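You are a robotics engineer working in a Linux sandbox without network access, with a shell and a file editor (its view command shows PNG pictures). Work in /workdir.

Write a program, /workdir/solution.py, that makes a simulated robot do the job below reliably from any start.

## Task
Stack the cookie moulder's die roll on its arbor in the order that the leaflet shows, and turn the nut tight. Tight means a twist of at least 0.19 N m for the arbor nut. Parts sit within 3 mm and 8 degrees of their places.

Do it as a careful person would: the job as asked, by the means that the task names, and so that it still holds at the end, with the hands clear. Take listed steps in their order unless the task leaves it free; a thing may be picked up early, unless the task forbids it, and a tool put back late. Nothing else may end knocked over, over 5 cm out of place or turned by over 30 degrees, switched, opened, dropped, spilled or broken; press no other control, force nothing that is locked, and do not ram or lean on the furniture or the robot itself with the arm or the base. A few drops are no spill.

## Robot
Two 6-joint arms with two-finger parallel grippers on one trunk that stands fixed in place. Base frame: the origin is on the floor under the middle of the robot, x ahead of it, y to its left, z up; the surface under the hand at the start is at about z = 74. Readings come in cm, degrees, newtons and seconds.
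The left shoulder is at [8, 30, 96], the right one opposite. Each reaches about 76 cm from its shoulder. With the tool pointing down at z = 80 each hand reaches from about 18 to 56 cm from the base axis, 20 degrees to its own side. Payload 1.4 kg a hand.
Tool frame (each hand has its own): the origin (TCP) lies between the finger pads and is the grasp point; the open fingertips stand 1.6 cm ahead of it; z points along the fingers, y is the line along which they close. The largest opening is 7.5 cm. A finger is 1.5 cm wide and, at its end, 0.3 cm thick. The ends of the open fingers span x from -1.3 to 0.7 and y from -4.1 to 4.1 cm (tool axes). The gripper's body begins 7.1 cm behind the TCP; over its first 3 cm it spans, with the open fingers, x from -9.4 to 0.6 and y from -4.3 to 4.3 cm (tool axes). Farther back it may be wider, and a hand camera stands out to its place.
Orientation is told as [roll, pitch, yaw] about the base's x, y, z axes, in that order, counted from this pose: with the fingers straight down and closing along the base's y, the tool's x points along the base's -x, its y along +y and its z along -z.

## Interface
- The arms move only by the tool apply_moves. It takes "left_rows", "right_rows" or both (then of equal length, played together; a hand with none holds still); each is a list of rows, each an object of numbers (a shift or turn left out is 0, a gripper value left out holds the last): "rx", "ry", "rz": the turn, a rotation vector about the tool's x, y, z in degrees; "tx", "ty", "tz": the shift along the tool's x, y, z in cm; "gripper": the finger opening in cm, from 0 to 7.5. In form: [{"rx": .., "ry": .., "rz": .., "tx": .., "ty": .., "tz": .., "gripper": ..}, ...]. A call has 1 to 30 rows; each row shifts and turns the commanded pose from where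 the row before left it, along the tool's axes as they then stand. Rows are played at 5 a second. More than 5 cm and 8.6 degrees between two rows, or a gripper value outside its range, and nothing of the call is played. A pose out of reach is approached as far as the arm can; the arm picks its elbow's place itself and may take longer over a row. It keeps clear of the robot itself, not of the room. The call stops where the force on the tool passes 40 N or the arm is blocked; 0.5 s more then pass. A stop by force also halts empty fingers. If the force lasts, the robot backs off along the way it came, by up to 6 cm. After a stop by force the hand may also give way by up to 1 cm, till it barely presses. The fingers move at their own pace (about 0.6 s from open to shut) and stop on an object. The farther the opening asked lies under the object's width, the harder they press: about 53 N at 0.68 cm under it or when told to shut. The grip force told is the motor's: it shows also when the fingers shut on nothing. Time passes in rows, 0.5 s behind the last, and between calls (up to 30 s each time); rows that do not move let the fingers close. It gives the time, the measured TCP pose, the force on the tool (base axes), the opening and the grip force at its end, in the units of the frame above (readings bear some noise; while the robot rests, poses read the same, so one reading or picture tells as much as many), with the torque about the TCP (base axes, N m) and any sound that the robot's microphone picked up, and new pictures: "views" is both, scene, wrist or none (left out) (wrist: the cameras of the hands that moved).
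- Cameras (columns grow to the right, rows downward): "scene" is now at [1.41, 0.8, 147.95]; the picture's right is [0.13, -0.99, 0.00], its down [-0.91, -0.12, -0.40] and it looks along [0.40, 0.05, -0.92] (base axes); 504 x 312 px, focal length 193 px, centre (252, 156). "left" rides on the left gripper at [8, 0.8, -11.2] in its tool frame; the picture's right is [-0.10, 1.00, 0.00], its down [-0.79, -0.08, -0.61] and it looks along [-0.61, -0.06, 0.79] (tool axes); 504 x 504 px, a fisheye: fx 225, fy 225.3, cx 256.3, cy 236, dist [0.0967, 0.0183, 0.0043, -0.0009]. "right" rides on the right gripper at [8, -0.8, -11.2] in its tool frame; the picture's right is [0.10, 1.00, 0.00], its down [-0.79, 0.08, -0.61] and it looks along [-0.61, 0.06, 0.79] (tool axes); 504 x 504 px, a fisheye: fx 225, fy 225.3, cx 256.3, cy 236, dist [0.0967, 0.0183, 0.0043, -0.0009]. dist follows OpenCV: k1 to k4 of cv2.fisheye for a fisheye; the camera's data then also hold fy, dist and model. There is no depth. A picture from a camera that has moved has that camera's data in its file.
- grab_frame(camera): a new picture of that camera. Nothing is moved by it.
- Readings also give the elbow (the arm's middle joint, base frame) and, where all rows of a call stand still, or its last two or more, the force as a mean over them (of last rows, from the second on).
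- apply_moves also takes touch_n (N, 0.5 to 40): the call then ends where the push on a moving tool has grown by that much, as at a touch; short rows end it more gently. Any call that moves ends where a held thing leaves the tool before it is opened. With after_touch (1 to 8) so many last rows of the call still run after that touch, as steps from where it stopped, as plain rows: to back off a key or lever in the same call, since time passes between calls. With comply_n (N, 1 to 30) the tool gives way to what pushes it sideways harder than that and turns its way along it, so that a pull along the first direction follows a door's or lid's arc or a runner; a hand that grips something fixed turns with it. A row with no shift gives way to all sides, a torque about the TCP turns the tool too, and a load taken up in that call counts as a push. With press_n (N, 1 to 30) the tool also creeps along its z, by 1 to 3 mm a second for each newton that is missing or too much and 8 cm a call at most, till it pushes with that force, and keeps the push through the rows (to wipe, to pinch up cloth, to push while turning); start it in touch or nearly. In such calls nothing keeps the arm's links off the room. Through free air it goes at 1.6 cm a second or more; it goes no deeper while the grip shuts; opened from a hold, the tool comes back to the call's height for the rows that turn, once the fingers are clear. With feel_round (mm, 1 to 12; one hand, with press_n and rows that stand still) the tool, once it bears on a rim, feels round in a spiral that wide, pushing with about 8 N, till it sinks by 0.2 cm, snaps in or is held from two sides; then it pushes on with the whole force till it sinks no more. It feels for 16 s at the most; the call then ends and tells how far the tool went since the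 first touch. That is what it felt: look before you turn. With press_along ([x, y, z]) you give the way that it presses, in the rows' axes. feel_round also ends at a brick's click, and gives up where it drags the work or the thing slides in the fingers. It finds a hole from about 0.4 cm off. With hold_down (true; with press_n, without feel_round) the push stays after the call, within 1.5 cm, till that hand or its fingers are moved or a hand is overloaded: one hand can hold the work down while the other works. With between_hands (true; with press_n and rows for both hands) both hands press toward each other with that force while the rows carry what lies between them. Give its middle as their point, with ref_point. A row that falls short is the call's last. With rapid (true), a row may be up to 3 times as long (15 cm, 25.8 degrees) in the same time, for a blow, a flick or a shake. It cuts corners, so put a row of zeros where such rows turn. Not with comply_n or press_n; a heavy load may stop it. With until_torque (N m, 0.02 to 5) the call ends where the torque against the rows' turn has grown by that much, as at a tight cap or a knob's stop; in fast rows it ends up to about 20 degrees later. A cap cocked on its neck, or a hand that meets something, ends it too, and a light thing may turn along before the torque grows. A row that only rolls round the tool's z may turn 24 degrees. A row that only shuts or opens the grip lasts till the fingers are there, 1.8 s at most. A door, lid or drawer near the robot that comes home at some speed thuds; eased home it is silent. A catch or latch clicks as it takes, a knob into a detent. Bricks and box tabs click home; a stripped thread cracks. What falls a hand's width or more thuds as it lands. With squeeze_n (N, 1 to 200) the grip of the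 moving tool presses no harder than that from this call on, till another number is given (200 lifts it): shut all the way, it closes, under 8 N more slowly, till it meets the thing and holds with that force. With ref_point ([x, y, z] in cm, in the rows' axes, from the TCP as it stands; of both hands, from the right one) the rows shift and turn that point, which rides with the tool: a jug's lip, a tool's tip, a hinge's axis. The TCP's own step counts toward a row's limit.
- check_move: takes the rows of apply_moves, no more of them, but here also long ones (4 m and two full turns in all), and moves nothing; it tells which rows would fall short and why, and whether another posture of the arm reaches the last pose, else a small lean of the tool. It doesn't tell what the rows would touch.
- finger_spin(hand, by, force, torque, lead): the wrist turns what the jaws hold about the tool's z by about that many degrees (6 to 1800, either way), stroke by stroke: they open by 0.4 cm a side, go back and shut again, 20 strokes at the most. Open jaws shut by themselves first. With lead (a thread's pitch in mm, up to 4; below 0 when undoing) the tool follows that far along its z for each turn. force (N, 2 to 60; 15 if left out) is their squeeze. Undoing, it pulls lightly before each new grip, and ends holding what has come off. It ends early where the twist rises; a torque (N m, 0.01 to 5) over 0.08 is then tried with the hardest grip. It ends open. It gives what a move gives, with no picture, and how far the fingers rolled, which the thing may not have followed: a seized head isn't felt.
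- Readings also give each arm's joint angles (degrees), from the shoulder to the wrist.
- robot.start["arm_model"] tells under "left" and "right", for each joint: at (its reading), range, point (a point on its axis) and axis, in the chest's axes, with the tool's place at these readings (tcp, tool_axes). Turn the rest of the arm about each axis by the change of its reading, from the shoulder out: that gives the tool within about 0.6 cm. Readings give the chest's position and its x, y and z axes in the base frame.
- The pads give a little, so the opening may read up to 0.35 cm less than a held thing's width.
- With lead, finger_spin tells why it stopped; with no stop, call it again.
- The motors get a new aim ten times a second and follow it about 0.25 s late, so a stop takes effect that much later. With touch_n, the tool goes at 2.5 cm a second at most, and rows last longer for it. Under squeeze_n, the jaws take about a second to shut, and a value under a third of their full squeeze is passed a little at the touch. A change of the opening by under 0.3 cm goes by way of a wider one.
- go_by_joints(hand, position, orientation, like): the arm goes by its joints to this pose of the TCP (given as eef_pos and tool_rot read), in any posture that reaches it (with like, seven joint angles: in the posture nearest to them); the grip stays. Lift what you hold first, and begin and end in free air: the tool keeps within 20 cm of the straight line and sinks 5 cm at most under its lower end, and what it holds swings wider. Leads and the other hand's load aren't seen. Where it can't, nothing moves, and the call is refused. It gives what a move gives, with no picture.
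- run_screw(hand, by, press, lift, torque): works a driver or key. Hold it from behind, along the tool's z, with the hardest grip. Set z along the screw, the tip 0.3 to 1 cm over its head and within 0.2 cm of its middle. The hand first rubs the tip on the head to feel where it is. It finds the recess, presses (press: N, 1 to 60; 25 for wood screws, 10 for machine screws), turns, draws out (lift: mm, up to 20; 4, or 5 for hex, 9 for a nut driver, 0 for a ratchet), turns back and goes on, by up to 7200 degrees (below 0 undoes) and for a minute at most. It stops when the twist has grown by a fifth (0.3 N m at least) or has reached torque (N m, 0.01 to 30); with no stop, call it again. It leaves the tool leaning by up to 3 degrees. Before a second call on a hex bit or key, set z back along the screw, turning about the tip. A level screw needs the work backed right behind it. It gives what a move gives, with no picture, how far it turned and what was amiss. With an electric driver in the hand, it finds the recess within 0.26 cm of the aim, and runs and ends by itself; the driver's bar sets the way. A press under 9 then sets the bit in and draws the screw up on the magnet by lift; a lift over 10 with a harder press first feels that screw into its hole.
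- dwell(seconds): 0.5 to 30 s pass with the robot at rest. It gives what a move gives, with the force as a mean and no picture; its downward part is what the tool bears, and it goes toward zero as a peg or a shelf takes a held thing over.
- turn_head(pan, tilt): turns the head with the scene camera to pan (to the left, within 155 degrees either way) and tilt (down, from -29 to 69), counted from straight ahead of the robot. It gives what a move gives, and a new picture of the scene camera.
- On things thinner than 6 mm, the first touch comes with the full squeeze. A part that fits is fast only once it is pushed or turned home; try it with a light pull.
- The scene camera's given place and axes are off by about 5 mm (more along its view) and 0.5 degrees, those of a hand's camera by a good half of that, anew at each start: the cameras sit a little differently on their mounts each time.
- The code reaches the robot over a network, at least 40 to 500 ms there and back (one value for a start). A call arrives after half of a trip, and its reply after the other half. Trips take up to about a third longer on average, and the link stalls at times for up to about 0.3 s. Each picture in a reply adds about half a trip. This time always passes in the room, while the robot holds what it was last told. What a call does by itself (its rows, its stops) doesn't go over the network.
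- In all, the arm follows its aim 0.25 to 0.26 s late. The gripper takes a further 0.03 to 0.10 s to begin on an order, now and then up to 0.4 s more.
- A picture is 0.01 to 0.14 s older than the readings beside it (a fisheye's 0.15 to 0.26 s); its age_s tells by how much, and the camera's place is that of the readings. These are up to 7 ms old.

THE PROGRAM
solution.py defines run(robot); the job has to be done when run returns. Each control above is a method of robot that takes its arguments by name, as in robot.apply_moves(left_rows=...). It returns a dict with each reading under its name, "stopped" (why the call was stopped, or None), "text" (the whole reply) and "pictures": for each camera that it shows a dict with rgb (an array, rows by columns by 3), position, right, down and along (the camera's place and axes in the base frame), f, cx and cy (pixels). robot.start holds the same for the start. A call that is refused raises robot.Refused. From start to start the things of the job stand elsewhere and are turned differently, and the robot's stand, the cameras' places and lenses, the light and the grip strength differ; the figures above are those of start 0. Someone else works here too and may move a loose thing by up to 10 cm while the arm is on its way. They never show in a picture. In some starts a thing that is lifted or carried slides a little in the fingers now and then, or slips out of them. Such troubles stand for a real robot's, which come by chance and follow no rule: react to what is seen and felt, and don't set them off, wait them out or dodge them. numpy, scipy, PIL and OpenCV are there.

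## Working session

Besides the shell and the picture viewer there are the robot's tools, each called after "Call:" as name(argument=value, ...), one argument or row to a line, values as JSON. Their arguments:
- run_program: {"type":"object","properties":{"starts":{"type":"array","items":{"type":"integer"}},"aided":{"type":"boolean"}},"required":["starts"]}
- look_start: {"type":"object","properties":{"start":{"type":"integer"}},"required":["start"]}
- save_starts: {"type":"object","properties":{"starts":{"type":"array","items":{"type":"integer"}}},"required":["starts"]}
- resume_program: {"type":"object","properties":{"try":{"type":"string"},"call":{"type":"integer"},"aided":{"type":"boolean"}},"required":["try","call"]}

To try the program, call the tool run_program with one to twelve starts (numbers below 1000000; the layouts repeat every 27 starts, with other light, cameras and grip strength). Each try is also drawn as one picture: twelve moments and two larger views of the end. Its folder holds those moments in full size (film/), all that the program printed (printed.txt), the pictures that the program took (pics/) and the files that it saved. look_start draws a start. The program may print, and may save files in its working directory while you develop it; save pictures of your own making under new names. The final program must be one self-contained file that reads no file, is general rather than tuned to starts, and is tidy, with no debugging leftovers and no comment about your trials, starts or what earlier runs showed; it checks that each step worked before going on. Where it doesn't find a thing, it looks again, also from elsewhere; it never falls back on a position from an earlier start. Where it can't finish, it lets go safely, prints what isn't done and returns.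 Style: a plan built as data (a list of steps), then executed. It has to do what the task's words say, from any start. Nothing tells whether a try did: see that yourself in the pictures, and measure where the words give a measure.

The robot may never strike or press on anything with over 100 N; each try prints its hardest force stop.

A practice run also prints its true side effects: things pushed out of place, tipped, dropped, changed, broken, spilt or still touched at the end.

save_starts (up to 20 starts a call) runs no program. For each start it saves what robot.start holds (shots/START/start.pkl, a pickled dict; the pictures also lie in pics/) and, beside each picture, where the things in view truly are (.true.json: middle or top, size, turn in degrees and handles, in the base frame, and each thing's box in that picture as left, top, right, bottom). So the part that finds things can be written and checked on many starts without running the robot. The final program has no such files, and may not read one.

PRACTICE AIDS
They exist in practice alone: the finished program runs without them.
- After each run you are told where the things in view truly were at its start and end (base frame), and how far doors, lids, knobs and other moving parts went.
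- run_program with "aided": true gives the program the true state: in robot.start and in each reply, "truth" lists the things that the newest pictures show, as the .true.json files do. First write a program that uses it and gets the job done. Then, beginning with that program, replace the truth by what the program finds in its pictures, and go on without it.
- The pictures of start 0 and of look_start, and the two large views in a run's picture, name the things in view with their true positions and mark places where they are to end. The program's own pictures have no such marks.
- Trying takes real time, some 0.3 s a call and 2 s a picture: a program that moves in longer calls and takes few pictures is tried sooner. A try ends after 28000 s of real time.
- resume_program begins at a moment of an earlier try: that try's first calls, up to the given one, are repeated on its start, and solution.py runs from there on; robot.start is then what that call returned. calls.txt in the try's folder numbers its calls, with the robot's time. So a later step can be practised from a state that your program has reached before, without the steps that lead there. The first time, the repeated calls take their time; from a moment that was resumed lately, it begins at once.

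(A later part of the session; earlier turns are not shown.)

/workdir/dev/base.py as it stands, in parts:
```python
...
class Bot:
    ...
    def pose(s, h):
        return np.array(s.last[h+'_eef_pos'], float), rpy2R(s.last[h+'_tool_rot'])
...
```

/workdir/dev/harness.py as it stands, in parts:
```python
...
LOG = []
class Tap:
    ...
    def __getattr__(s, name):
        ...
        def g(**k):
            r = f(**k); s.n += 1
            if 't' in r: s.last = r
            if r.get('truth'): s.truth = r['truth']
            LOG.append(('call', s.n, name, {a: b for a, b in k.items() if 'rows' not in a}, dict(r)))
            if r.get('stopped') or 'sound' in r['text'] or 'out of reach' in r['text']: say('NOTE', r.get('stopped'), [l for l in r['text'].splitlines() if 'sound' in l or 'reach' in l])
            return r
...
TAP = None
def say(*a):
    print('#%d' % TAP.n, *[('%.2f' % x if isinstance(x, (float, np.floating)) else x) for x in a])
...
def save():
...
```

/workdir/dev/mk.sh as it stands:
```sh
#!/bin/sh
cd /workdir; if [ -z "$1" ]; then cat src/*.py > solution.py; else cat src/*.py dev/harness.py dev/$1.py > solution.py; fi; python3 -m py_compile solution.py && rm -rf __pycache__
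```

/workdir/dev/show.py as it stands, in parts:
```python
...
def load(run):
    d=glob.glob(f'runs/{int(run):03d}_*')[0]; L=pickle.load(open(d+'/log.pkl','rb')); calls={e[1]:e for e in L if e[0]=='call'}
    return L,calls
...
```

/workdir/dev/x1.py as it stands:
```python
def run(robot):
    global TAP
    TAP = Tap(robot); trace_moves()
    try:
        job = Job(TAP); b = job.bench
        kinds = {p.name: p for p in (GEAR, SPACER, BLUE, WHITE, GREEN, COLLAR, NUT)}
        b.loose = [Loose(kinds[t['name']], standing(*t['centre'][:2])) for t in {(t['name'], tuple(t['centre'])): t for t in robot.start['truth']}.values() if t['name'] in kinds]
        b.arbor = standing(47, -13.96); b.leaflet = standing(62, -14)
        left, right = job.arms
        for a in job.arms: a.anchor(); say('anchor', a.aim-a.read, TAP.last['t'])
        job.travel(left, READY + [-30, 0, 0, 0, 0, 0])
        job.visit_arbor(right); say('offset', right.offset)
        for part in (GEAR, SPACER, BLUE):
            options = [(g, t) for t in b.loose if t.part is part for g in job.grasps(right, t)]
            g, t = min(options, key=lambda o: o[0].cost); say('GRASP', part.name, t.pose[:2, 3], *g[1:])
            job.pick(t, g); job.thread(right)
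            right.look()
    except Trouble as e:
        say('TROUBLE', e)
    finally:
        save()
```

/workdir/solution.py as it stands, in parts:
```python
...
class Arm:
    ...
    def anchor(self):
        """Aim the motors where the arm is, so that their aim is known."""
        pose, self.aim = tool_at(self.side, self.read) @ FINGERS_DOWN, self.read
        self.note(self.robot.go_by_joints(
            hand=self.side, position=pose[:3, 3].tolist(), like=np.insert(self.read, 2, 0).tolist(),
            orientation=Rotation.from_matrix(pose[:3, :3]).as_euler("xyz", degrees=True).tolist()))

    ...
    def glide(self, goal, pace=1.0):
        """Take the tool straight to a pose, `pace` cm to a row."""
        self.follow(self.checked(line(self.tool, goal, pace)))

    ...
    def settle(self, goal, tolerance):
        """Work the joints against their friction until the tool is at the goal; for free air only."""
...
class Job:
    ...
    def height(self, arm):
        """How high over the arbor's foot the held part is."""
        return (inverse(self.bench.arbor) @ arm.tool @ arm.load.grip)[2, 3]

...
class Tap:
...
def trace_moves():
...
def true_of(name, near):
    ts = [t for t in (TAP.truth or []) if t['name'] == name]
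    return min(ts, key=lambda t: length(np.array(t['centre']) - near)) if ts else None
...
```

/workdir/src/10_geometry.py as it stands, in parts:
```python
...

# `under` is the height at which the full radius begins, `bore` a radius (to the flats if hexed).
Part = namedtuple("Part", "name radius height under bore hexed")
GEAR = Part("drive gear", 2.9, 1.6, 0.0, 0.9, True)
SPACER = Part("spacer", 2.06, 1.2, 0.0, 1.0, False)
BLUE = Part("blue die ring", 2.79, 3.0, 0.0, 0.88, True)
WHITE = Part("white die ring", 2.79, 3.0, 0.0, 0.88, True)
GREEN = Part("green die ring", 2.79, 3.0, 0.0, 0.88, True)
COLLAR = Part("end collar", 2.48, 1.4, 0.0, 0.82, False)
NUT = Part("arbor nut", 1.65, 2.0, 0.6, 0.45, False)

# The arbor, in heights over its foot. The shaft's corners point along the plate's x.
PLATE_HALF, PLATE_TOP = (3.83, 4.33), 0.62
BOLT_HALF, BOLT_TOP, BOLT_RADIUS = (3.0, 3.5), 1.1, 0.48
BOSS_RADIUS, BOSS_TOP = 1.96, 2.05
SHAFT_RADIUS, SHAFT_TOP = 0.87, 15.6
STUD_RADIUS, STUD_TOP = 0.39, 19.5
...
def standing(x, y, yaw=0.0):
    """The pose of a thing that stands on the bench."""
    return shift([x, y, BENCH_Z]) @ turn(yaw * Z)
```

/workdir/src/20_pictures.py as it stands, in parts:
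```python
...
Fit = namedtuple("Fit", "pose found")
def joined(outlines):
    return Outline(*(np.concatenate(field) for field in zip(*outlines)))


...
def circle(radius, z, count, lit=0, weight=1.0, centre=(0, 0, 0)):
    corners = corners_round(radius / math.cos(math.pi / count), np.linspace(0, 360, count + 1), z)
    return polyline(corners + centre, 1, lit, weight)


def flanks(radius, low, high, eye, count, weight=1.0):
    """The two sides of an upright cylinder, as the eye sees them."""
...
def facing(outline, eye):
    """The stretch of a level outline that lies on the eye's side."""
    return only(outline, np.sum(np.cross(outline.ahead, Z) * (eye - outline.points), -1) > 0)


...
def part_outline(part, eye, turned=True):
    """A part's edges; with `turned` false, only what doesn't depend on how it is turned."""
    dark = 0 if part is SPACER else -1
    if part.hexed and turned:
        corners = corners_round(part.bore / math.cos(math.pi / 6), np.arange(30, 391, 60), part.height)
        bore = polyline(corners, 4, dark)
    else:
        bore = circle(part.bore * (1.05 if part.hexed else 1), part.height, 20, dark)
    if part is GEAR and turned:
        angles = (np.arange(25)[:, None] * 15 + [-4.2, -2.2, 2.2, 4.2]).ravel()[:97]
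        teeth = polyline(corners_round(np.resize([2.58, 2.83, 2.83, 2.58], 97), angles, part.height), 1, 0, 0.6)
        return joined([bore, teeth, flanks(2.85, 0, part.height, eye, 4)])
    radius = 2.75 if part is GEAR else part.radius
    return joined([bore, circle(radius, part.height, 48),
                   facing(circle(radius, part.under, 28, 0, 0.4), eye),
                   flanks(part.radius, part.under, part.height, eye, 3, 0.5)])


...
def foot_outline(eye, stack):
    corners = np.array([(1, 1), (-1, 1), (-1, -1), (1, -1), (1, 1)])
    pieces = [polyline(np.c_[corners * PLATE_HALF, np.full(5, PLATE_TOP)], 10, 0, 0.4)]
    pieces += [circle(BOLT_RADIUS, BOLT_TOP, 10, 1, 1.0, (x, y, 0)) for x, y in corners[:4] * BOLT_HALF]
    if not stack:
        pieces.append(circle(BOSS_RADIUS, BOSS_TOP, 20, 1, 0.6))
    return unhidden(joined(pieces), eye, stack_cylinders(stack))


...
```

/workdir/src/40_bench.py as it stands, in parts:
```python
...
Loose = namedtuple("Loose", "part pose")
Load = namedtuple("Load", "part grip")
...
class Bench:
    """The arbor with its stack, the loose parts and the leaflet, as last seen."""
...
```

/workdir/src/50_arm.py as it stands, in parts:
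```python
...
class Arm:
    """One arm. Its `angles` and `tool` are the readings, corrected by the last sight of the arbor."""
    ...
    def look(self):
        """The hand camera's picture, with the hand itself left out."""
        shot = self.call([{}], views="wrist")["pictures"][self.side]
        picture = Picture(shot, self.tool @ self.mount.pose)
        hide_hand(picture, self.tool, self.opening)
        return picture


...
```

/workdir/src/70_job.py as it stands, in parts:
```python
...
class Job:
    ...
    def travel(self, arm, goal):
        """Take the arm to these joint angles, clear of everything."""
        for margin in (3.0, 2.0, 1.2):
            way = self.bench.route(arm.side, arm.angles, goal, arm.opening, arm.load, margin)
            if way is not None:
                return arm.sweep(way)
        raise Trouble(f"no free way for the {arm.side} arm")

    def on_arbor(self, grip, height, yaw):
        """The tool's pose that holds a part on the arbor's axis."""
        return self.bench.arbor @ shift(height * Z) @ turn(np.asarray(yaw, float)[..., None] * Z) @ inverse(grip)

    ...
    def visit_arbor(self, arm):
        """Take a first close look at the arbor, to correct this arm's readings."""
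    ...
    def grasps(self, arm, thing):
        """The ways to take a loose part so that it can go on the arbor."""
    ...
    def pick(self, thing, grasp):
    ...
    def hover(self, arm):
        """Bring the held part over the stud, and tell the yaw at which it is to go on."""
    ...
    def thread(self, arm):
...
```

```bash
cd /workdir; grep -v glide runs/007_start0/printed.txt | cut -c1-170; grep glide runs/007_start0/printed.txt | sed -n 4,15p | cut -c1-150; python3 dev/show.py 7 99 84 -H 130
```

```text
#1 anchor [-0.09  0.   -0.    0.   -0.1   0.01] 1.10
#2 anchor [ 0.04  0.   -0.    0.    0.   -0.06] 2.00
#5   fit arbor 0.96 tip d [-0.3  -0.22 -0.36] [ 2.9  3.5 -3.7]
#5 offset [ 2.05 -1.95  2.64 -2.91  3.2  -2.97]
#5 GRASP drive gear [38.3 -2.3] 40.62 20 3.48
#8   fit drive gear 0.92 d [-0.61 -0.62  0.2 ] [ -0.3   0.4 -15.7]
#10   fit drive gear 0.87 d [ 0.03 -0.02  0.11] [0.1 0.1 0.4]
#14   settle 3 [37.37 -3.25 76.11] err [-0.05  0.02 -0.01] [-0.   0.2 -0.1] F [-0.1, 0.3, -2.1] w 7.51
#18   fit drive gear 0.89 d [0.04 0.03 0.11] [ 0.6 -0.1  0.3]
#18   fit arbor 0.91 tip d [ 0.08 -0.08 -0.05] [-0.2  0.2 -0.3]
#18   HELD est-true [-0.22 -0.12  0.19] yaw -0.04 tilt 0.62 0 offset [ 2.1 -2.4  3.2 -3.2  3.  -3.2]
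#26   settle 7 [ 46.5  -14.19  95.58] err [ 0.   -0.01  0.06] [0.  0.1 0.1] F [-0.1, -1.2, -0.7] w 5.69
#36 GRASP spacer [ 34.6 -32.6] -5.19 20 3.56
#39   fit spacer 0.92 d [-0.4  -0.01 -0.33] [-0.1  0.  -0. ]
#41   fit spacer 0.81 d [-0.09  0.08  0.28] [ 0.5 -0.3  0. ]
#43   settle 1 [ 33.64 -32.49  75.74] err [-0.04 -0.02  0.03] [ 0.  -0.   0.3] F [1.2, -1.0, 0.8] w 7.49
#47   fit spacer 0.81 d [0.11 0.02 0.16] [-0.2  0.4 -0. ]
#47   fit arbor 0.95 tip d [-0.14  0.17  0.15] [ 0.2 -0.2  0.3]
#47   HELD est-true [ 0.16  0.01 -0.12] yaw 21.49 tilt 1.12 1 offset [ 1.9 -1.8  2.7 -3.   3.1 -3.1]
#56   settle 8 [ 46.4  -14.15  95.56] err [-0.06  0.01 -0.29] [-0.3  0.5  0.2] F [-1.9, 0.2, 0.4] w 4.01
#66 GRASP blue die ring [31.3  9.9] 57.62 20 3.59
#69   fit blue die ring 0.92 d [-0.41 -0.64  0.05] [0.4 0.5 6.2]
#71   fit blue die ring 0.88 d [0.15 0.02 0.06] [1.1 0.3 2.9]
#80   settle 8 [30.8   8.9  76.76] err [0.03 0.04 0.  ] [ 0.1 -0.1 -0.1] F [0.2, -1.1, 0.7] w 7.51
#84   fit blue die ring 0.70 d [-0.04  0.04  0.19] [-0.4  0.6 -0.6]
#84   fit arbor 0.86 tip d [ 0.11 -0.22 -0.03] [-0.1 -0.  -0.4]
#84   HELD est-true [ 0.18  0.07 -0.11] yaw 0.08 tilt 0.90 1 offset [ 2.1 -1.9  2.7 -3.   2.9 -3.2]
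#88   settle 3 [ 46.64 -14.07  96.36] err [-0.02  0.01 -0.08] [-0.   0.2 -0.1] F [-0.1, -0.6, -2.3] w 5.47
#19   glide 1 [ 46.5  -14.19  95.78] err [-0.17  0.05 -0.19] [ 0.1  0.2 -0. ] F [3.8, 1.4, 0.9] w 5.69
#27   glide 1 [ 46.5  -14.19  93.98] err [-0.06 -0.06  0.05] [-0.1  0.  -0.3] F [1.4, -0.5, 0.3] w 5.69
#28   glide 1 [ 46.5  -14.19  92.78] err [-0.24 -0.08 -0.17] [-0.2  0.9 -0.1] F [3.1, 0.7, 1.2] w 5.69
#29   glide 1 [ 46.5  -14.19  91.58] err [-0.33 -0.06 -0.19] [-0.3  0.9 -0. ] F [-4.0, -1.3, -0.4] w 5.69
#30   glide 1 [ 46.5  -14.19  90.38] err [-0.29 -0.15 -0.19] [-0.4  1.2 -0.1] F [-0.4, 0.3, 1.5] w 5.69
#31   glide 1 [ 46.5  -14.19  89.18] err [-0.38 -0.08 -0.18] [-0.4  0.8  0.2] F [0.6, -0.1, 1.2] w 5.69
#32   glide 1 [ 46.5  -14.19  87.98] err [-0.37 -0.19 -0.11] [-0.3  0.7  0. ] F [0.2, 0.0, 1.5] w 5.69
#33   glide 1 [ 46.5  -14.19  86.88] err [-0.37 -0.16 -0.04] [-0.3  0.8 -0. ] F [-0.1, -0.6, 1.3] w 5.69
#35   glide 1 [ 46.5  -14.19  99.13] err [ 0.08  0.14 -0.06] [-0.1 -0.1  0.1] F [-7.2, -3.0, -3.9] w 7.49
#40   glide 1 [ 32.88 -32.49  77.82] err [-0.04  0.05 -0.15] [ 0.1  0.5 -0. ] F [0.7, 1.9, 1.7] w 7.49
#42   glide 1 [ 33.64 -32.49  75.94] err [ 0.07 -0.07 -0.05] [ 0.  -0.1  0.1] F [-0.5, 1.0, 2.9] w 7.49
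#45   glide 1 [ 31.87 -32.39  81.94] err [-0.13  0.13 -0.3 ] [0.  0.3 0.2] F [0.9, -0.3, -4.0] w 4.03
```

View /workdir/v/a.png

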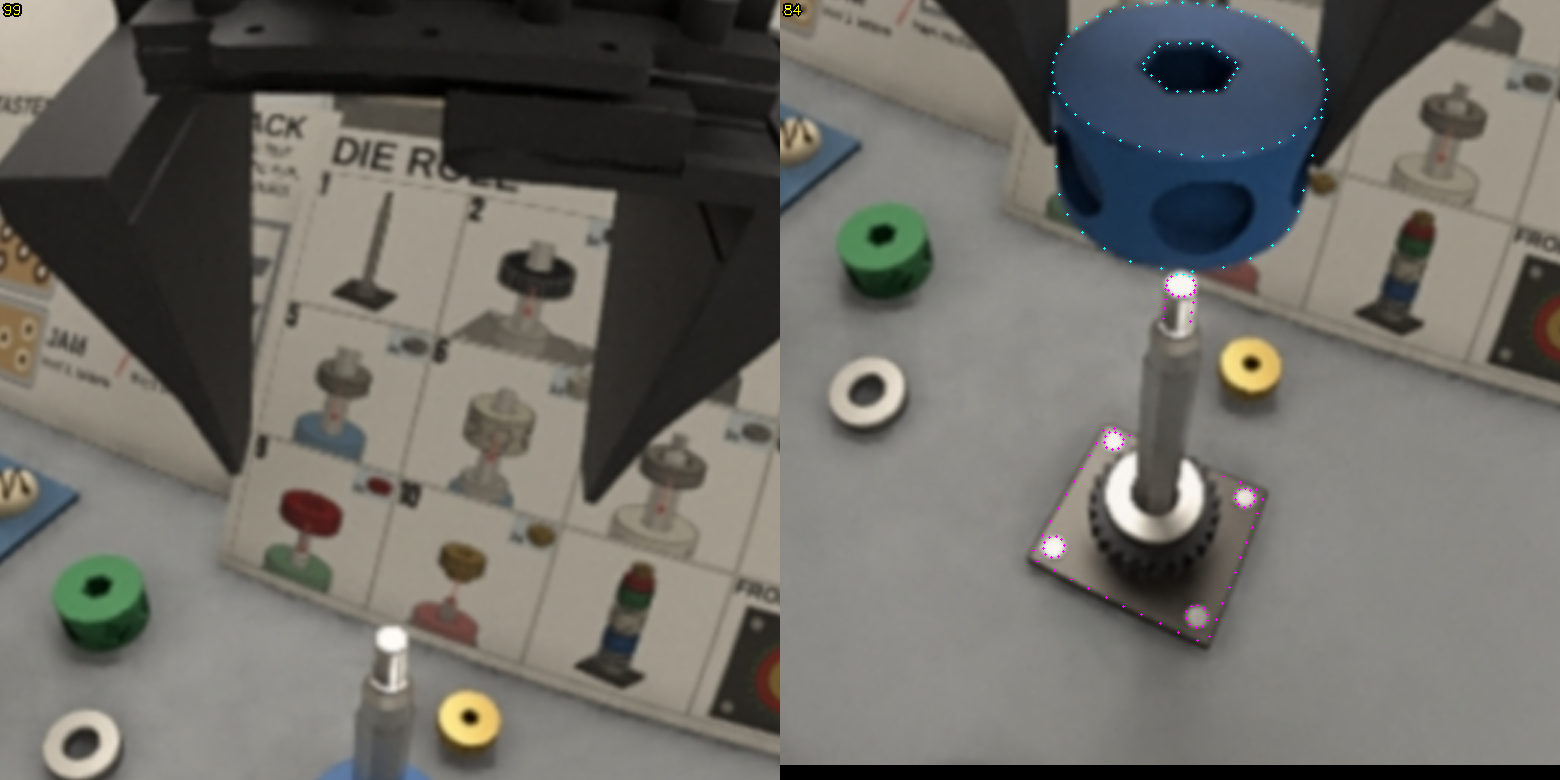

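```bash
cd /workdir; sed -i 's/BOSS_RADIUS, BOSS_TOP = 1.96, 2.05/BOSS_RADIUS, BOSS_TOP = 1.96, 2.2/' src/10_geometry.py
sed -i 's/circle(BOSS_RADIUS, BOSS_TOP, 20, 1, 0.6)/circle(BOSS_RADIUS, BOSS_TOP - 0.15, 20, 1, 0.6)/' src/20_pictures.py
sed -i 's/^READY = .*/&\nPARKED = np.array([-35.0, -20, 110, 60, 90, 0])/' src/30_kinematics.py
python3 - <<'EOF'
p='/workdir/src/70_job.py'; s=open(p).read()
s=s.replace('''    def on_arbor(''','''    def park(self, arm):
        if np.abs(arm.angles - PARKED).max() > 6:
            self.travel(arm, PARKED)

    def call_up(self, arm):
        """Make room for this arm, and see that its readings are corrected."""
        for other in self.arms:
            if other is not arm:
                self.park(other)
        if not arm.sighted:
            self.visit_arbor(arm)

    def on_arbor(''')
open(p,'w').write(s)
p='/workdir/dev/harness.py'; s=open(p).read()
s+='''
KINDS = {p.name: p for p in (GEAR, SPACER, BLUE, WHITE, GREEN, COLLAR, NUT)}
_call = Arm.call
def call(self, rows, **k):
    before = self.read
    try: return _call(self, rows, **k)
    finally: LOG.append(('aim', TAP.n, self.side, len(rows), self.aim, before, self.read, self.offset))
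Arm.call = call
def checkpoint(job, tag):
    b = job.bench
    LOG.append(('state', TAP.n, tag, dict(arbor=b.arbor, leaflet=b.leaflet, stack=[p.name for p in b.stack], loose=[(t.part.name, t.pose) for t in b.loose],
        arms=[dict(a.__dict__, robot=None, mount=tuple(a.mount), load=a.load and (a.load.part.name, a.load.grip)) for a in job.arms])))
    say('CHECKPOINT', tag)
def restore(state):
    job = Job.__new__(Job); job.robot = TAP; b = job.bench = Bench(); job.arms = []
    b.arbor, b.leaflet, b.stack, b.loose = state['arbor'], state['leaflet'], [KINDS[n] for n in state['stack']], [Loose(KINDS[n], T) for n, T in state['loose']]
    for d in state['arms']:
        a = Arm.__new__(Arm); a.__dict__.update(d, robot=TAP, mount=Fit(*d['mount']), load=d['load'] and Load(KINDS[d['load'][0]], d['load'][1])); job.arms.append(a)
    return job
'''
s=s.replace("if r.get('stopped') or 'sound' in r['text'] or 'out of reach' in r['text']: say('NOTE', r.get('stopped'), [l for l in r['text'].splitlines() if 'sound' in l or 'reach' in l])",
"odd = [l for l in r['text'].splitlines() if l and not l.startswith(('t:', 'left_', 'right_', 'chest', 'head', 'left joints', 'right joints', 'truth'))]\n            if r.get('stopped') or odd: say('NOTE', r.get('stopped'), str(odd)[:200])")
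open(p,'w').write(s)
p='/workdir/dev/x1.py'; s=open(p).read()
s=s[:s.index("        job.travel(left")]+'''        for part in (GEAR, SPACER, BLUE, SPACER, WHITE, SPACER, GREEN, COLLAR, NUT):
            options = [(g, t) for t in b.loose if t.part is part for a in job.arms for g in job.grasps(a, t)]
            g, t = min(options, key=lambda o: o[0].cost); say('GRASP', part.name, t.pose[:2, 3], g.arm.side, *g[1:])
            job.call_up(g.arm); checkpoint(job, 'before ' + part.name)
            job.pick(t, g); checkpoint(job, 'held ' + part.name)
            if part is NUT: job.hover(g.arm); checkpoint(job, 'hover')
            else: job.thread(g.arm); g.arm.look()
    except Trouble as e:
        say('TROUBLE', e)
    finally:
        save()
'''
open(p,'w').write(s)
EOF
dev/mk.sh x1
```

```text
(no output)
```

Call:
run_program(
  starts=[0],
  aided=true,
)

```text
start 0: the program ran to its end; ended at 355 s after 246 calls; force stops 0; side effects: none; picture: runs/008_start0/film.png
truly, at the start (base frame, cm): drive gear middle [38.3, -2.3, 74.8], turned -16.0 degrees; spacer middle [34.6, -32.6, 74.6], turned 158.0 degrees; blue die ring middle [31.3, 9.9, 75.5], turned -172.0 degrees; spacer middle [32.6, -13.4, 74.6], turned -168.0 degrees; white die ring middle [43.3, 12.1, 75.5], turned 67.0 degrees; spacer middle [46.1, 2.3, 74.6], turned -102.0 degrees; green die ring middle [54.1, 7.7, 75.5], turned 57.0 degrees; end collar middle [27.5, -4.9, 74.7], turned -168.0 degrees; arbor nut middle [56.8, -15.3, 75.0], turned -145.0 degrees; cocoa cookie middle [38.6, 28.2, 75.8], turned -169.0 degrees; jam cookie middle [38.5, 35.2, 75.8], turned 31.0 degrees; cocoa cookie middle [45.2, 28.3, 75.8], turned 31.0 degrees; cocoa cookie middle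 [31.9, 28.1, 75.8], turned -147.0 degrees; jam cookie middle [45.2, 35.4, 75.8], turned -73.0 degrees; cookie board middle [45.0, 28.2, 74.5], turned -90.0 degrees; cocoa cookie middle [31.9, 35.1, 75.8], turned 87.0 degrees
truly, at the end (base frame, cm): drive gear middle [47.0, -14.0, 77.0], turned -30.0 degrees; blue die ring middle [47.0, -14.0, 80.5], turned 150.0 degrees; spacer middle [47.0, -14.0, 86.8], turned 143.0 degrees; white die ring middle [47.0, -14.0, 84.7], turned 29.0 degrees; spacer middle [47.0, -14.0, 82.6], turned -139.0 degrees; green die ring middle [51.2, 13.3, 75.5], turned 56.0 degrees; end collar middle [27.5, -4.9, 74.7], turned -168.0 degrees; arbor nut middle [56.8, -15.3, 75.0], turned -145.0 degrees; striped cookie middle [51.4, 21.2, 75.9], turned 71.0 degrees; jam cookie middle [44.8, 21.1, 75.8], turned -39.0 degrees; striped cookie middle [58.1, 21.2, 75.9], turned 136.0 degrees; jam cookie middle [38.7, 21.1, 75.8], turned -78.0 degrees; cocoa cookie middle [51.7, 28.1, 75.8], turned -105.0 degrees; cocoa cookie middle [45.2, 28.3, 75.8], turned 31.0 degrees; striped cookie middle [57.9, 28.1, 75.9], turned 119.0 degrees; cookie board middle [45.0, 28.2, 74.5], turned -90.0 degrees
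fit spacer 0.88 d [-0.45 -0.12 -0.62] [ 0.7  0.2 -0. ]
#208   glide 1 [ 31.74 -14.78  77.53] err [-0.01  0.01  0.04] [ 0.1 -0.1 -0.2] F [-0.1, -0.9, 1.3] w 7.51
#209   fit spacer 0.71 d [0.07 0.01 0.22] [0.4 0.2 0. ]
#210   glide 1 [ 32.07 -13.96  75.6 ] err [-0.04  0.09  0.07] [ 0.4  0.1 -0.5] F [-1.8, -3.3, 2.7] w 7.51
#218   settle 8 [ 32.07 -13.96  75.4 ] err [-0.01  0.02  0.19] [-0.   0.2 -0.1] F [-2.2, -6.0, 23.4] w 7.51
#220   glide 1 [ 31.34 -15.46  81.77] err [-0.17 -0.11  0.12] [-0.3  0.  -0.2] F [1.1, 0.4, -4.1] w 4.10
#220 CHECKPOINT held spacer
#222   fit spacer 0.71 d [-0.5  -0.22  0.41] [-0.3  2.3  0. ]
#222   fit arbor 0.92 tip d [ 0.06 -0.01 -0.04] [-0.2  0.2  0. ]
#222   HELD est-true [-0.03  0.07  0.06] yaw -13.13 tilt 2.71 2 offset [ 2.2 -1.8  2.5 -2.8  3.  -3. ]
#223   glide 1 [ 47.04 -13.88  98.15] err [-0.3  -0.1  -0.43] [-0.2  0.7  0.2] F [4.2, 0.6, 0.1] w 4.10
#225   settle 2 [ 47.04 -13.88  98.15] err [ 0.11  0.08 -0.  ] [-0.1 -0.1  0.4] F [-5.6, -2.4, -2.9] w 4.10
#226   fit spacer 0.86 d [ 0.11  0.05 -0.07] [-1.1 -0.4 -0. ]
#226   fit arbor 0.94 tip d [-0.11  0.23  0.06] [0.  0.1 0.2]
#226   HELD est-true [ 0.16  0.06 -0.04] yaw -12.80 tilt 1.38 2 offset [ 1.9 -1.8  2.6 -3.   3.  -3.2]
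#227   glide 1 [ 46.94 -13.96  95.77] err [-0.2  -0.21 -0.28] [-0.6  0.4 -0.2] F [5.6, 1.9, 0.4] w 4.10
#233   settle 6 [ 46.94 -13.96  95.57] err [0.04 0.06 0.03] [ 0.1  0.1 -0.2] F [-4.3, -1.3, -1.1] w 4.10
#234   glide 1 [ 46.94 -13.96  93.97] err [-0.22 -0.13 -0.11] [-0.1  0.4 -0.2] F [1.7, 1.2, -0.5] w 4.10
#235   glide 1 [ 46.94 -13.96  92.77] err [-0.21  0.   -0.17] [-0.5  0.6  0.2] F [3.3, 0.4, 1.4] w 4.10
#236   glide 1 [ 46.94 -13.96  91.57] err [-0.06 -0.09 -0.07] [-0.1  0.1 -0.2] F [0.6, 0.3, 0.7] w 4.10
#237   glide 1 [ 46.94 -13.96  90.37] err [-0.12 -0.01 -0.02] [-0.2  0.1  0.3] F [0.4, 0.3, 0.8] w 4.10
#238   glide 1 [ 46.94 -13.96  89.17] err [-0.08 -0.13 -0.11] [-0.3  0.5 -0.2] F [0.5, 0.7, 0.4] w 4.10
#239   glide 1 [ 46.94 -13.96  87.97] err [-0.17 -0.   -0.14] [-0.2  0.3  0.1] F [0.8, -0.9, 0.4] w 4.10
#240   glide 1 [ 46.94 -13.96  87.87] err [-0.06 -0.16 -0.07] [-0.3  0.2 -0.1] F [-7.4, -2.6, -2.0] w 4.10
#242   glide 1 [ 46.94 -13.96  98.03] err [ 0.24  0.13 -0.19] [ 0.1 -0.2  0. ] F [-7.2, -2.9, -3.7] w 7.51
#243 GRASP green die ring [54.1  7.7] right 38.09 35 4.58
#243 CHECKPOINT before green die ring
#246   fit green die ring 0.14 d [0.38 1.42 1.02] [  0.1   0.  -22. ]
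#246 TROUBLE the green die ring is not where it was
```

```bash
cd /workdir; grep -v -e glide -e settle runs/008_start0/printed.txt | cut -c1-170 | tail -n +18
```

```text
#52   fit spacer 0.83 d [-0.1   0.04  0.28] [ 0.4 -0.4 -0. ]
#56 CHECKPOINT held spacer
#58   fit spacer 0.85 d [0.11 0.02 0.19] [-0.9  0.6  0. ]
#58   fit arbor 0.93 tip d [-0.05 -0.08  0.11] [-0.1 -0.1  0.1]
#58   HELD est-true [ 0.03  0.01 -0.02] yaw 21.78 tilt 1.54 1 offset [ 2.  -1.9  2.8 -3.1  3.  -3.1]
#78 GRASP blue die ring [31.3  9.9] right 57.62 20 3.59
#78 CHECKPOINT before blue die ring
#81   fit blue die ring 0.91 d [-0.49 -0.56  0.05] [0.5 0.6 7.2]
#83   fit blue die ring 0.86 d [-0.02  0.05  0.12] [1.  0.3 5.6]
#91 CHECKPOINT held blue die ring
#93   fit blue die ring 0.75 d [ 0.05  0.02 -0.15] [-1.4  0.9 -8.3]
#93   fit arbor 0.95 tip d [ 0.13 -0.1  -0.02] [-0.  -0.1 -0.2]
#93   HELD est-true [ 0.14  0.03 -0.07] yaw -3.97 tilt 1.64 2 offset [ 2.1 -2.1  2.9 -3.   2.9 -3.1]
#103   fit blue die ring 0.74 d [ 0.03 -0.   -0.01] [ 0.1 -0.3  1.8]
#103   fit arbor 0.83 tip d [-0.12 -0.02  0.11] [0.4 0.  0.1]
#103   HELD est-true [ 0.15  0.12 -0.15] yaw -2.19 tilt 0.36 1 offset [ 2.3 -1.6  2.5 -2.9  3.4 -3. ]
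#119 GRASP spacer [46.1  2.3] right 58.85 20 3.76
#119 CHECKPOINT before spacer
#122   fit spacer 0.91 d [-0.38  0.32 -0.25] [ 0.8  0.  -0. ]
#124   fit spacer 0.77 d [0.04 0.04 0.15] [ 0.4 -0.  -0. ]
#135 CHECKPOINT held spacer
#137   fit spacer 0.70 d [-0.28 -0.13  0.4 ] [-0.5  1.5 -0. ]
#137   fit arbor 0.85 tip d [ 0.02  0.12 -0.13] [-0.2  0.  -0.1]
#137   HELD est-true [-0.1  -0.05  0.1 ] yaw -16.11 tilt 2.38 2 offset [ 2.  -1.9  2.6 -2.8  3.1 -3.3]
#141   fit spacer 0.73 d [ 0.07  0.02 -0.05] [-0.3 -0.3  0. ]
#141   fit arbor 0.88 tip d [-0.06  0.    0.1 ] [0.  0.  0.1]
#141   HELD est-true [ 0.11  0.02 -0.11] yaw -16.50 tilt 0.32 1 offset [ 2.  -1.8  2.6 -3.   3.2 -3.2]
#160 GRASP white die ring [43.3 12.1] right 48.46 25 3.84
#160 CHECKPOINT before white die ring
#163   fit white die ring 0.86 d [-0.48 -0.16  0.24] [0.6 0.3 6.2]
#165   fit white die ring 0.86 d [0.08 0.14 0.04] [ 0.7 -0.2  2.4]
#174 CHECKPOINT held white die ring
#176   fit white die ring 0.77 d [-0.17  0.    0.02] [-0.6  1.1 -0.2]
#176   fit arbor 0.84 tip d [-0.   -0.09 -0.07] [ 0.  -0.2  0.2]
#176   HELD est-true [ 0.12  0.07 -0.08] yaw 0.54 tilt 2.28 2 offset [ 2.1 -1.3  1.8 -2.4  3.3 -2.9]
#185   fit white die ring 0.83 d [ 0.01 -0.01 -0.01] [-0.6  0.   0.1]
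#185   fit arbor 0.76 tip d [ 0.03 -0.04 -0.  ] [-0.  -0.  -0.2]
#185   HELD est-true [ 0.11  0.08 -0.1 ] yaw 1.40 tilt 0.44 1 offset [ 2.2 -1.4  1.8 -2.4  3.1 -3.1]
#204 GRASP spacer [ 32.6 -13.4] right 71.97 20 4.11
#204 CHECKPOINT before spacer
#207   fit spacer 0.88 d [-0.45 -0.12 -0.62] [ 0.7  0.2 -0. ]
#209   fit spacer 0.71 d [0.07 0.01 0.22] [0.4 0.2 0. ]
#220 CHECKPOINT held spacer
#222   fit spacer 0.71 d [-0.5  -0.22  0.41] [-0.3  2.3  0. ]
#222   fit arbor 0.92 tip d [ 0.06 -0.01 -0.04] [-0.2  0.2  0. ]
#222   HELD est-true [-0.03  0.07  0.06] yaw -13.13 tilt 2.71 2 offset [ 2.2 -1.8  2.5 -2.8  3.  -3. ]
#226   fit spacer 0.86 d [ 0.11  0.05 -0.07] [-1.1 -0.4 -0. ]
#226   fit arbor 0.94 tip d [-0.11  0.23  0.06] [0.  0.1 0.2]
#226   HELD est-true [ 0.16  0.06 -0.04] yaw -12.80 tilt 1.38 2 offset [ 1.9 -1.8  2.6 -3.   3.  -3.2]
#243 GRASP green die ring [54.1  7.7] right 38.09 35 4.58
#243 CHECKPOINT before green die ring
#246   fit green die ring 0.14 d [0.38 1.42 1.02] [  0.1   0.  -22. ]
#246 TROUBLE the green die ring is not where it was
```

```bash
cd /workdir; ls -l --time-style=full-iso runs/008_start0/ runs/008_start0/pics | awk '{print $7,$9}' | grep -v json | head -14; cat > dev/t6.py <<'EOF'
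exec(open('dev/show.py').read().split("if __name__")[0])
L,calls=load(8)
for e in L:
    if e[0]=='aim' and (227<=e[1]<=235 or 59<=e[1]<=68): print(e[1],e[3],'lag',e[4]-e[6],'moved',e[6]-e[5],calls[e[1]][4]['t'])
EOF
python3 dev/t6.py; python3 dev/show.py 8 52 124 209 58 141 226 -H 48 -s 5 -c 3
```

```text
 
 
00:00:00.000000000 calls.txt
22:34:53.638459084 film
00:00:00.000000000 film.png
22:34:27.542460256 log.pkl
22:34:26.796693800 pics
22:34:27.058460278 printed.txt
22:23:58.611745353 solution.py
 
 
 
00:00:00.000000000 000_left.png
00:00:00.000000000 000_right.png
59 5 lag [-0.31 -1.18  0.28 -1.18 -0.63 -0.48] moved [-0.17 -1.33  8.15 -7.27 -0.61 -0.17] 94.5
60 1 lag [-0.27 -1.14  0.51 -1.34 -0.65 -0.54] moved [-0.04 -0.04  0.22 -0.29  0.03  0.06] 95.4
61 1 lag [-0.45 -1.33  0.07 -1.15 -0.96 -0.49] moved [ 0.07 -0.15  0.44 -0.69 -0.08 -0.04] 96.3
62 1 lag [-0.54 -1.08 -0.71  0.28 -0.79 -0.39] moved [-0.1  -0.43 -0.18  0.28 -0.4  -0.1 ] 97.3
63 1 lag [-0.5   0.63 -0.75 -0.84  0.39 -0.45] moved [-0.12  0.21 -0.2  -0.39  0.26  0.06] 98.2
64 1 lag [-0.12  0.47 -0.47  0.04 -0.63 -0.44] moved [ 0.37  0.21 -0.27  0.55 -0.25 -0.01] 99.2
65 1 lag [-0.35 -1.09  0.09 -0.6   0.48 -0.36] moved [-0.49 -0.15  0.66 -0.49  0.07 -0.08] 100.1
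66 1 lag [-0.03 -1.06 -1.12  0.21  0.58 -0.33] moved [ 0.06 -0.03 -0.04  0.08 -0.01 -0.04] 101.0
67 1 lag [-0.2  -0.74 -1.37  0.4   0.17 -0.46] moved [ 0.25 -0.31 -0.12 -0.02  0.59  0.13] 102.0
68 5 lag [-0.22  0.64 -0.14 -0.56 -0.66 -0.42] moved [-0.15  0.36  3.72 -3.6  -0.26 -0.03] 103.7
227 5 lag [-0.24 -0.88 -0.33 -0.77 -0.86  0.23] moved [-0.3  -1.04  7.41 -5.64 -0.88  0.48] 329.4
228 1 lag [-0.26  0.67 -1.23 -0.61 -0.91  0.12] moved [ 0.02  0.13  0.28 -0.62  0.05  0.11] 330.4
229 1 lag [-0.19 -0.85 -1.14  0.   -0.77  0.18] moved [-0.07 -0.17 -0.58  0.72 -0.62 -0.07] 331.3
230 1 lag [-0.11  0.65 -0.09 -0.59  0.02 -0.12] moved [ 0.32  0.13  0.52 -0.54  0.5   0.3 ] 332.3
231 1 lag [-0.3   0.57 -1.23 -0.72 -0.68 -0.85] moved [-0.21  0.09 -0.33  0.13 -0.46 -0.2 ] 333.2
232 1 lag [-0.37 -0.82 -0.97 -0.44 -0.03 -0.51] moved [ 0.01 -0.13 -0.36 -0.26  0.14 -0.58] 334.1
233 1 lag [-0.46  0.51  0.2  -0.14  0.08  0.04] moved [-0.06  0.17 -0.02  0.3  -0.11  0.61] 335.1
234 5 lag [-0.23 -0.75 -0.13 -0.84  0.3  -0.69] moved [-0.08 -0.22  4.22 -3.59  0.02 -0.16] 336.8
235 3 lag [-0.1   0.36  0.5  -1.32  0.09 -0.46] moved [ 0.25  0.7   1.78 -2.15  0.21 -0.23] 338.2
```

View /workdir/v/a.png

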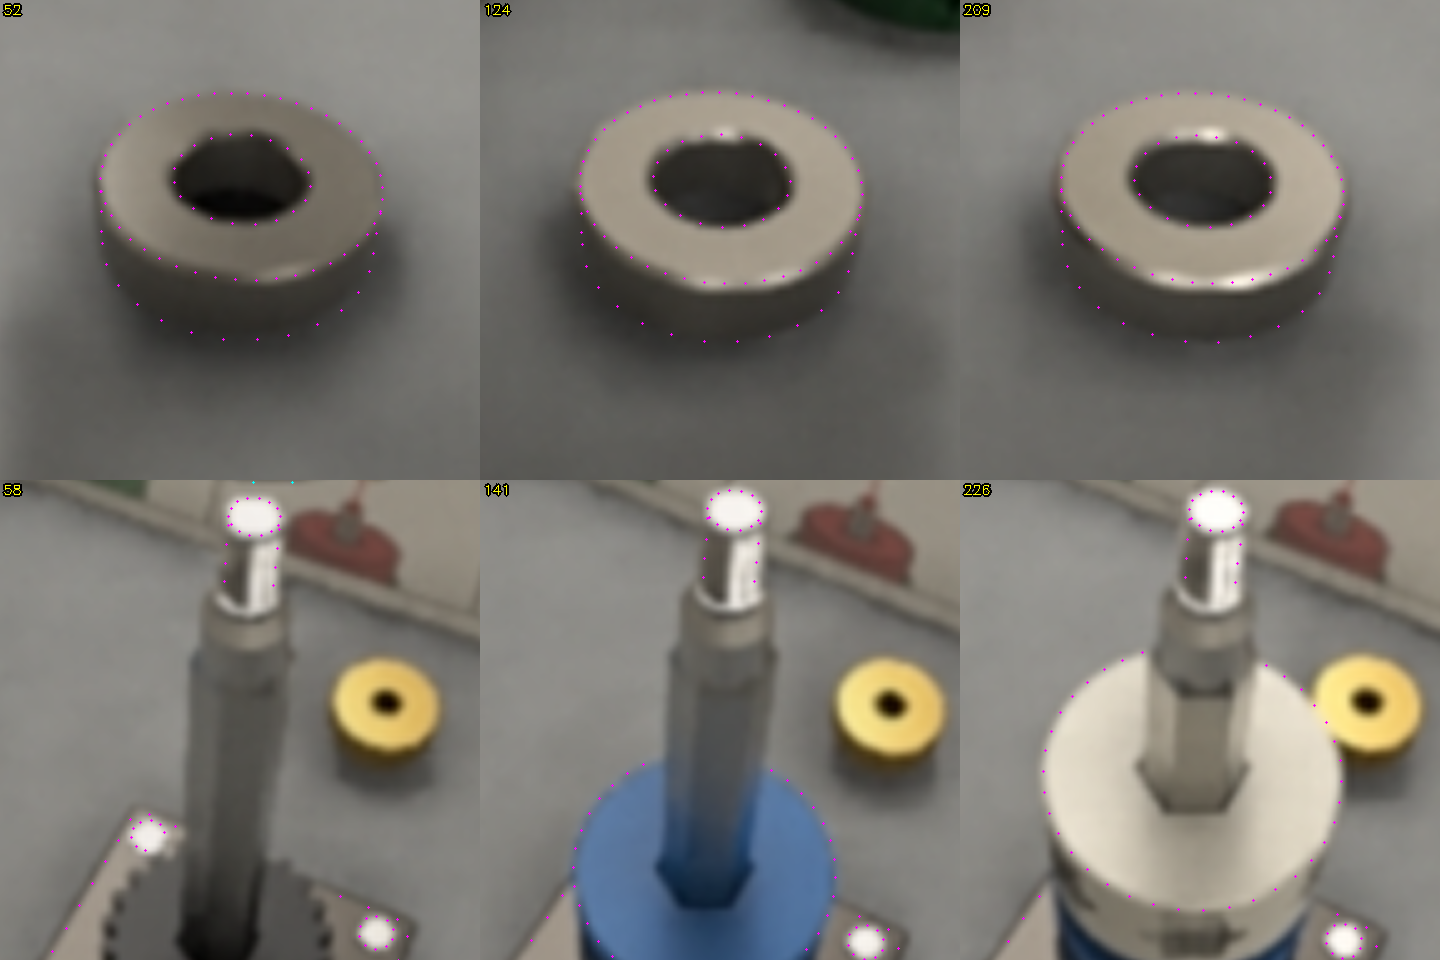

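```bash
cd /workdir; for r in 004 005 006 007 008; do stat -c '%y %n' runs/${r}_start0/solution.py runs/${r}_start0/printed.txt | cut -c12-19,36-; tail -1 runs/${r}_start0/calls.txt; ls runs/${r}_start0/pics/*.png | wc -l; done
python3 - <<'EOF'
p='/workdir/src/10_geometry.py'; s=open(p).read()
a=s.index('# `under` is'); b=s.index('# The arbor, in')
s=s[:a]+'''# `face` is the top face's radius, `under` the height at which the full radius begins, and `bore`
# the hole's radius (to the flats if it is hexed).
Part = namedtuple("Part", "name radius face height under bore hexed")
GEAR = Part("drive gear", 2.87, 2.72, 1.6, 0.0, 0.9, True)
SPACER = Part("spacer", 2.08, 2.02, 1.2, 0.0, 1.0, False)
BLUE = Part("blue die ring", 2.79, 2.78, 3.0, 0.0, 0.88, True)
WHITE = Part("white die ring", 2.79, 2.78, 3.0, 0.0, 0.88, True)
GREEN = Part("green die ring", 2.79, 2.78, 3.0, 0.0, 0.88, True)
COLLAR = Part("end collar", 2.48, 2.46, 1.4, 0.0, 0.82, False)
NUT = Part("arbor nut", 1.68, 1.63, 2.0, 0.6, 0.45, False)

'''+s[b:]
open(p,'w').write(s)
p='/workdir/src/20_pictures.py'; s=open(p).read()
s=s.replace('''    radius = 2.75 if part is GEAR else part.radius
    return joined([bore, circle(radius, part.height, 48),
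                   facing(circle(radius, part.under, 28, 0, 0.4), eye),''','''    return joined([bore, circle(part.face, part.height, 48),
                   facing(circle(part.radius, part.under, 28, 0, 0.4), eye),''').replace("flanks(2.85,","flanks(part.radius,")
open(p,'w').write(s)
EOF
cat > dev/x2.py <<'EOF'
def run(robot):
    global TAP
    TAP = Tap(robot); trace_moves()
    try:
        job = Job(TAP); b = job.bench
        b.loose = [Loose(KINDS[t['name']], standing(*t['centre'][:2])) for t in {(t['name'], tuple(t['centre'])): t for t in robot.start['truth']}.values() if t['name'] in KINDS]
        b.arbor = standing(47, -13.96); b.leaflet = standing(61.5, -14, 1)
        for a in job.arms: a.anchor()
        part = NUT
        options = [(g, t) for t in b.loose if t.part is part for a in job.arms[1:] for g in job.grasps(a, t)]
        g, t = min(options, key=lambda o: o[0].cost); say('GRASP', part.name, t.pose[:2, 3], g.arm.side, *g[1:])
        arm = g.arm
        job.call_up(arm); job.pick(t, g); checkpoint(job, 'held')
        yaw = job.hover(arm); checkpoint(job, 'hover'); say('yaw', float(yaw))
        grip = arm.load.grip
        arm.glide(job.on_arbor(grip, STUD_TOP + 0.3, yaw), 0.5)
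        arm.settle(job.on_arbor(grip, STUD_TOP + 0.2, yaw), 0.05); checkpoint(job, 'near')
        arm.look(); say('true', true_of(NUT.name, b.arbor[:3, 3]))
        arm.glide(job.on_arbor(grip, STUD_TOP - 0.8, yaw), 0.2)
        arm.look(); say('true', true_of(NUT.name, b.arbor[:3, 3]), job.height(arm))
        arm.glide(job.on_arbor(grip, STUD_TOP - 0.8, yaw - 60), 1)
        arm.look(); say('true', true_of(NUT.name, b.arbor[:3, 3]), job.height(arm))
        arm.glide(job.on_arbor(grip, STUD_TOP + 1, yaw - 60), 0.3)
        arm.look(); say('true', true_of(NUT.name, b.arbor[:3, 3]), job.height(arm))
    except Trouble as e:
        say('TROUBLE', e)
    finally:
        save()
EOF
dev/mk.sh x2
```

```text
20:05:48 runs/004_start0/solution.py
20:06:16 runs/004_start0/printed.txt
24 22.4 s check_move
14
20:15:57 runs/005_start0/solution.py
20:20:07 runs/005_start0/printed.txt
101 115.0 s grab_frame
27
22:14:07 runs/006_start0/solution.py
22:15:15 runs/006_start0/printed.txt
20 36.9 s apply_moves
8
22:17:26 runs/007_start0/solution.py
22:22:10 runs/007_start0/printed.txt
99 154.1 s apply_moves
16
22:23:58 runs/008_start0/solution.py
22:34:27 runs/008_start0/printed.txt
246 354.5 s apply_moves
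34
```

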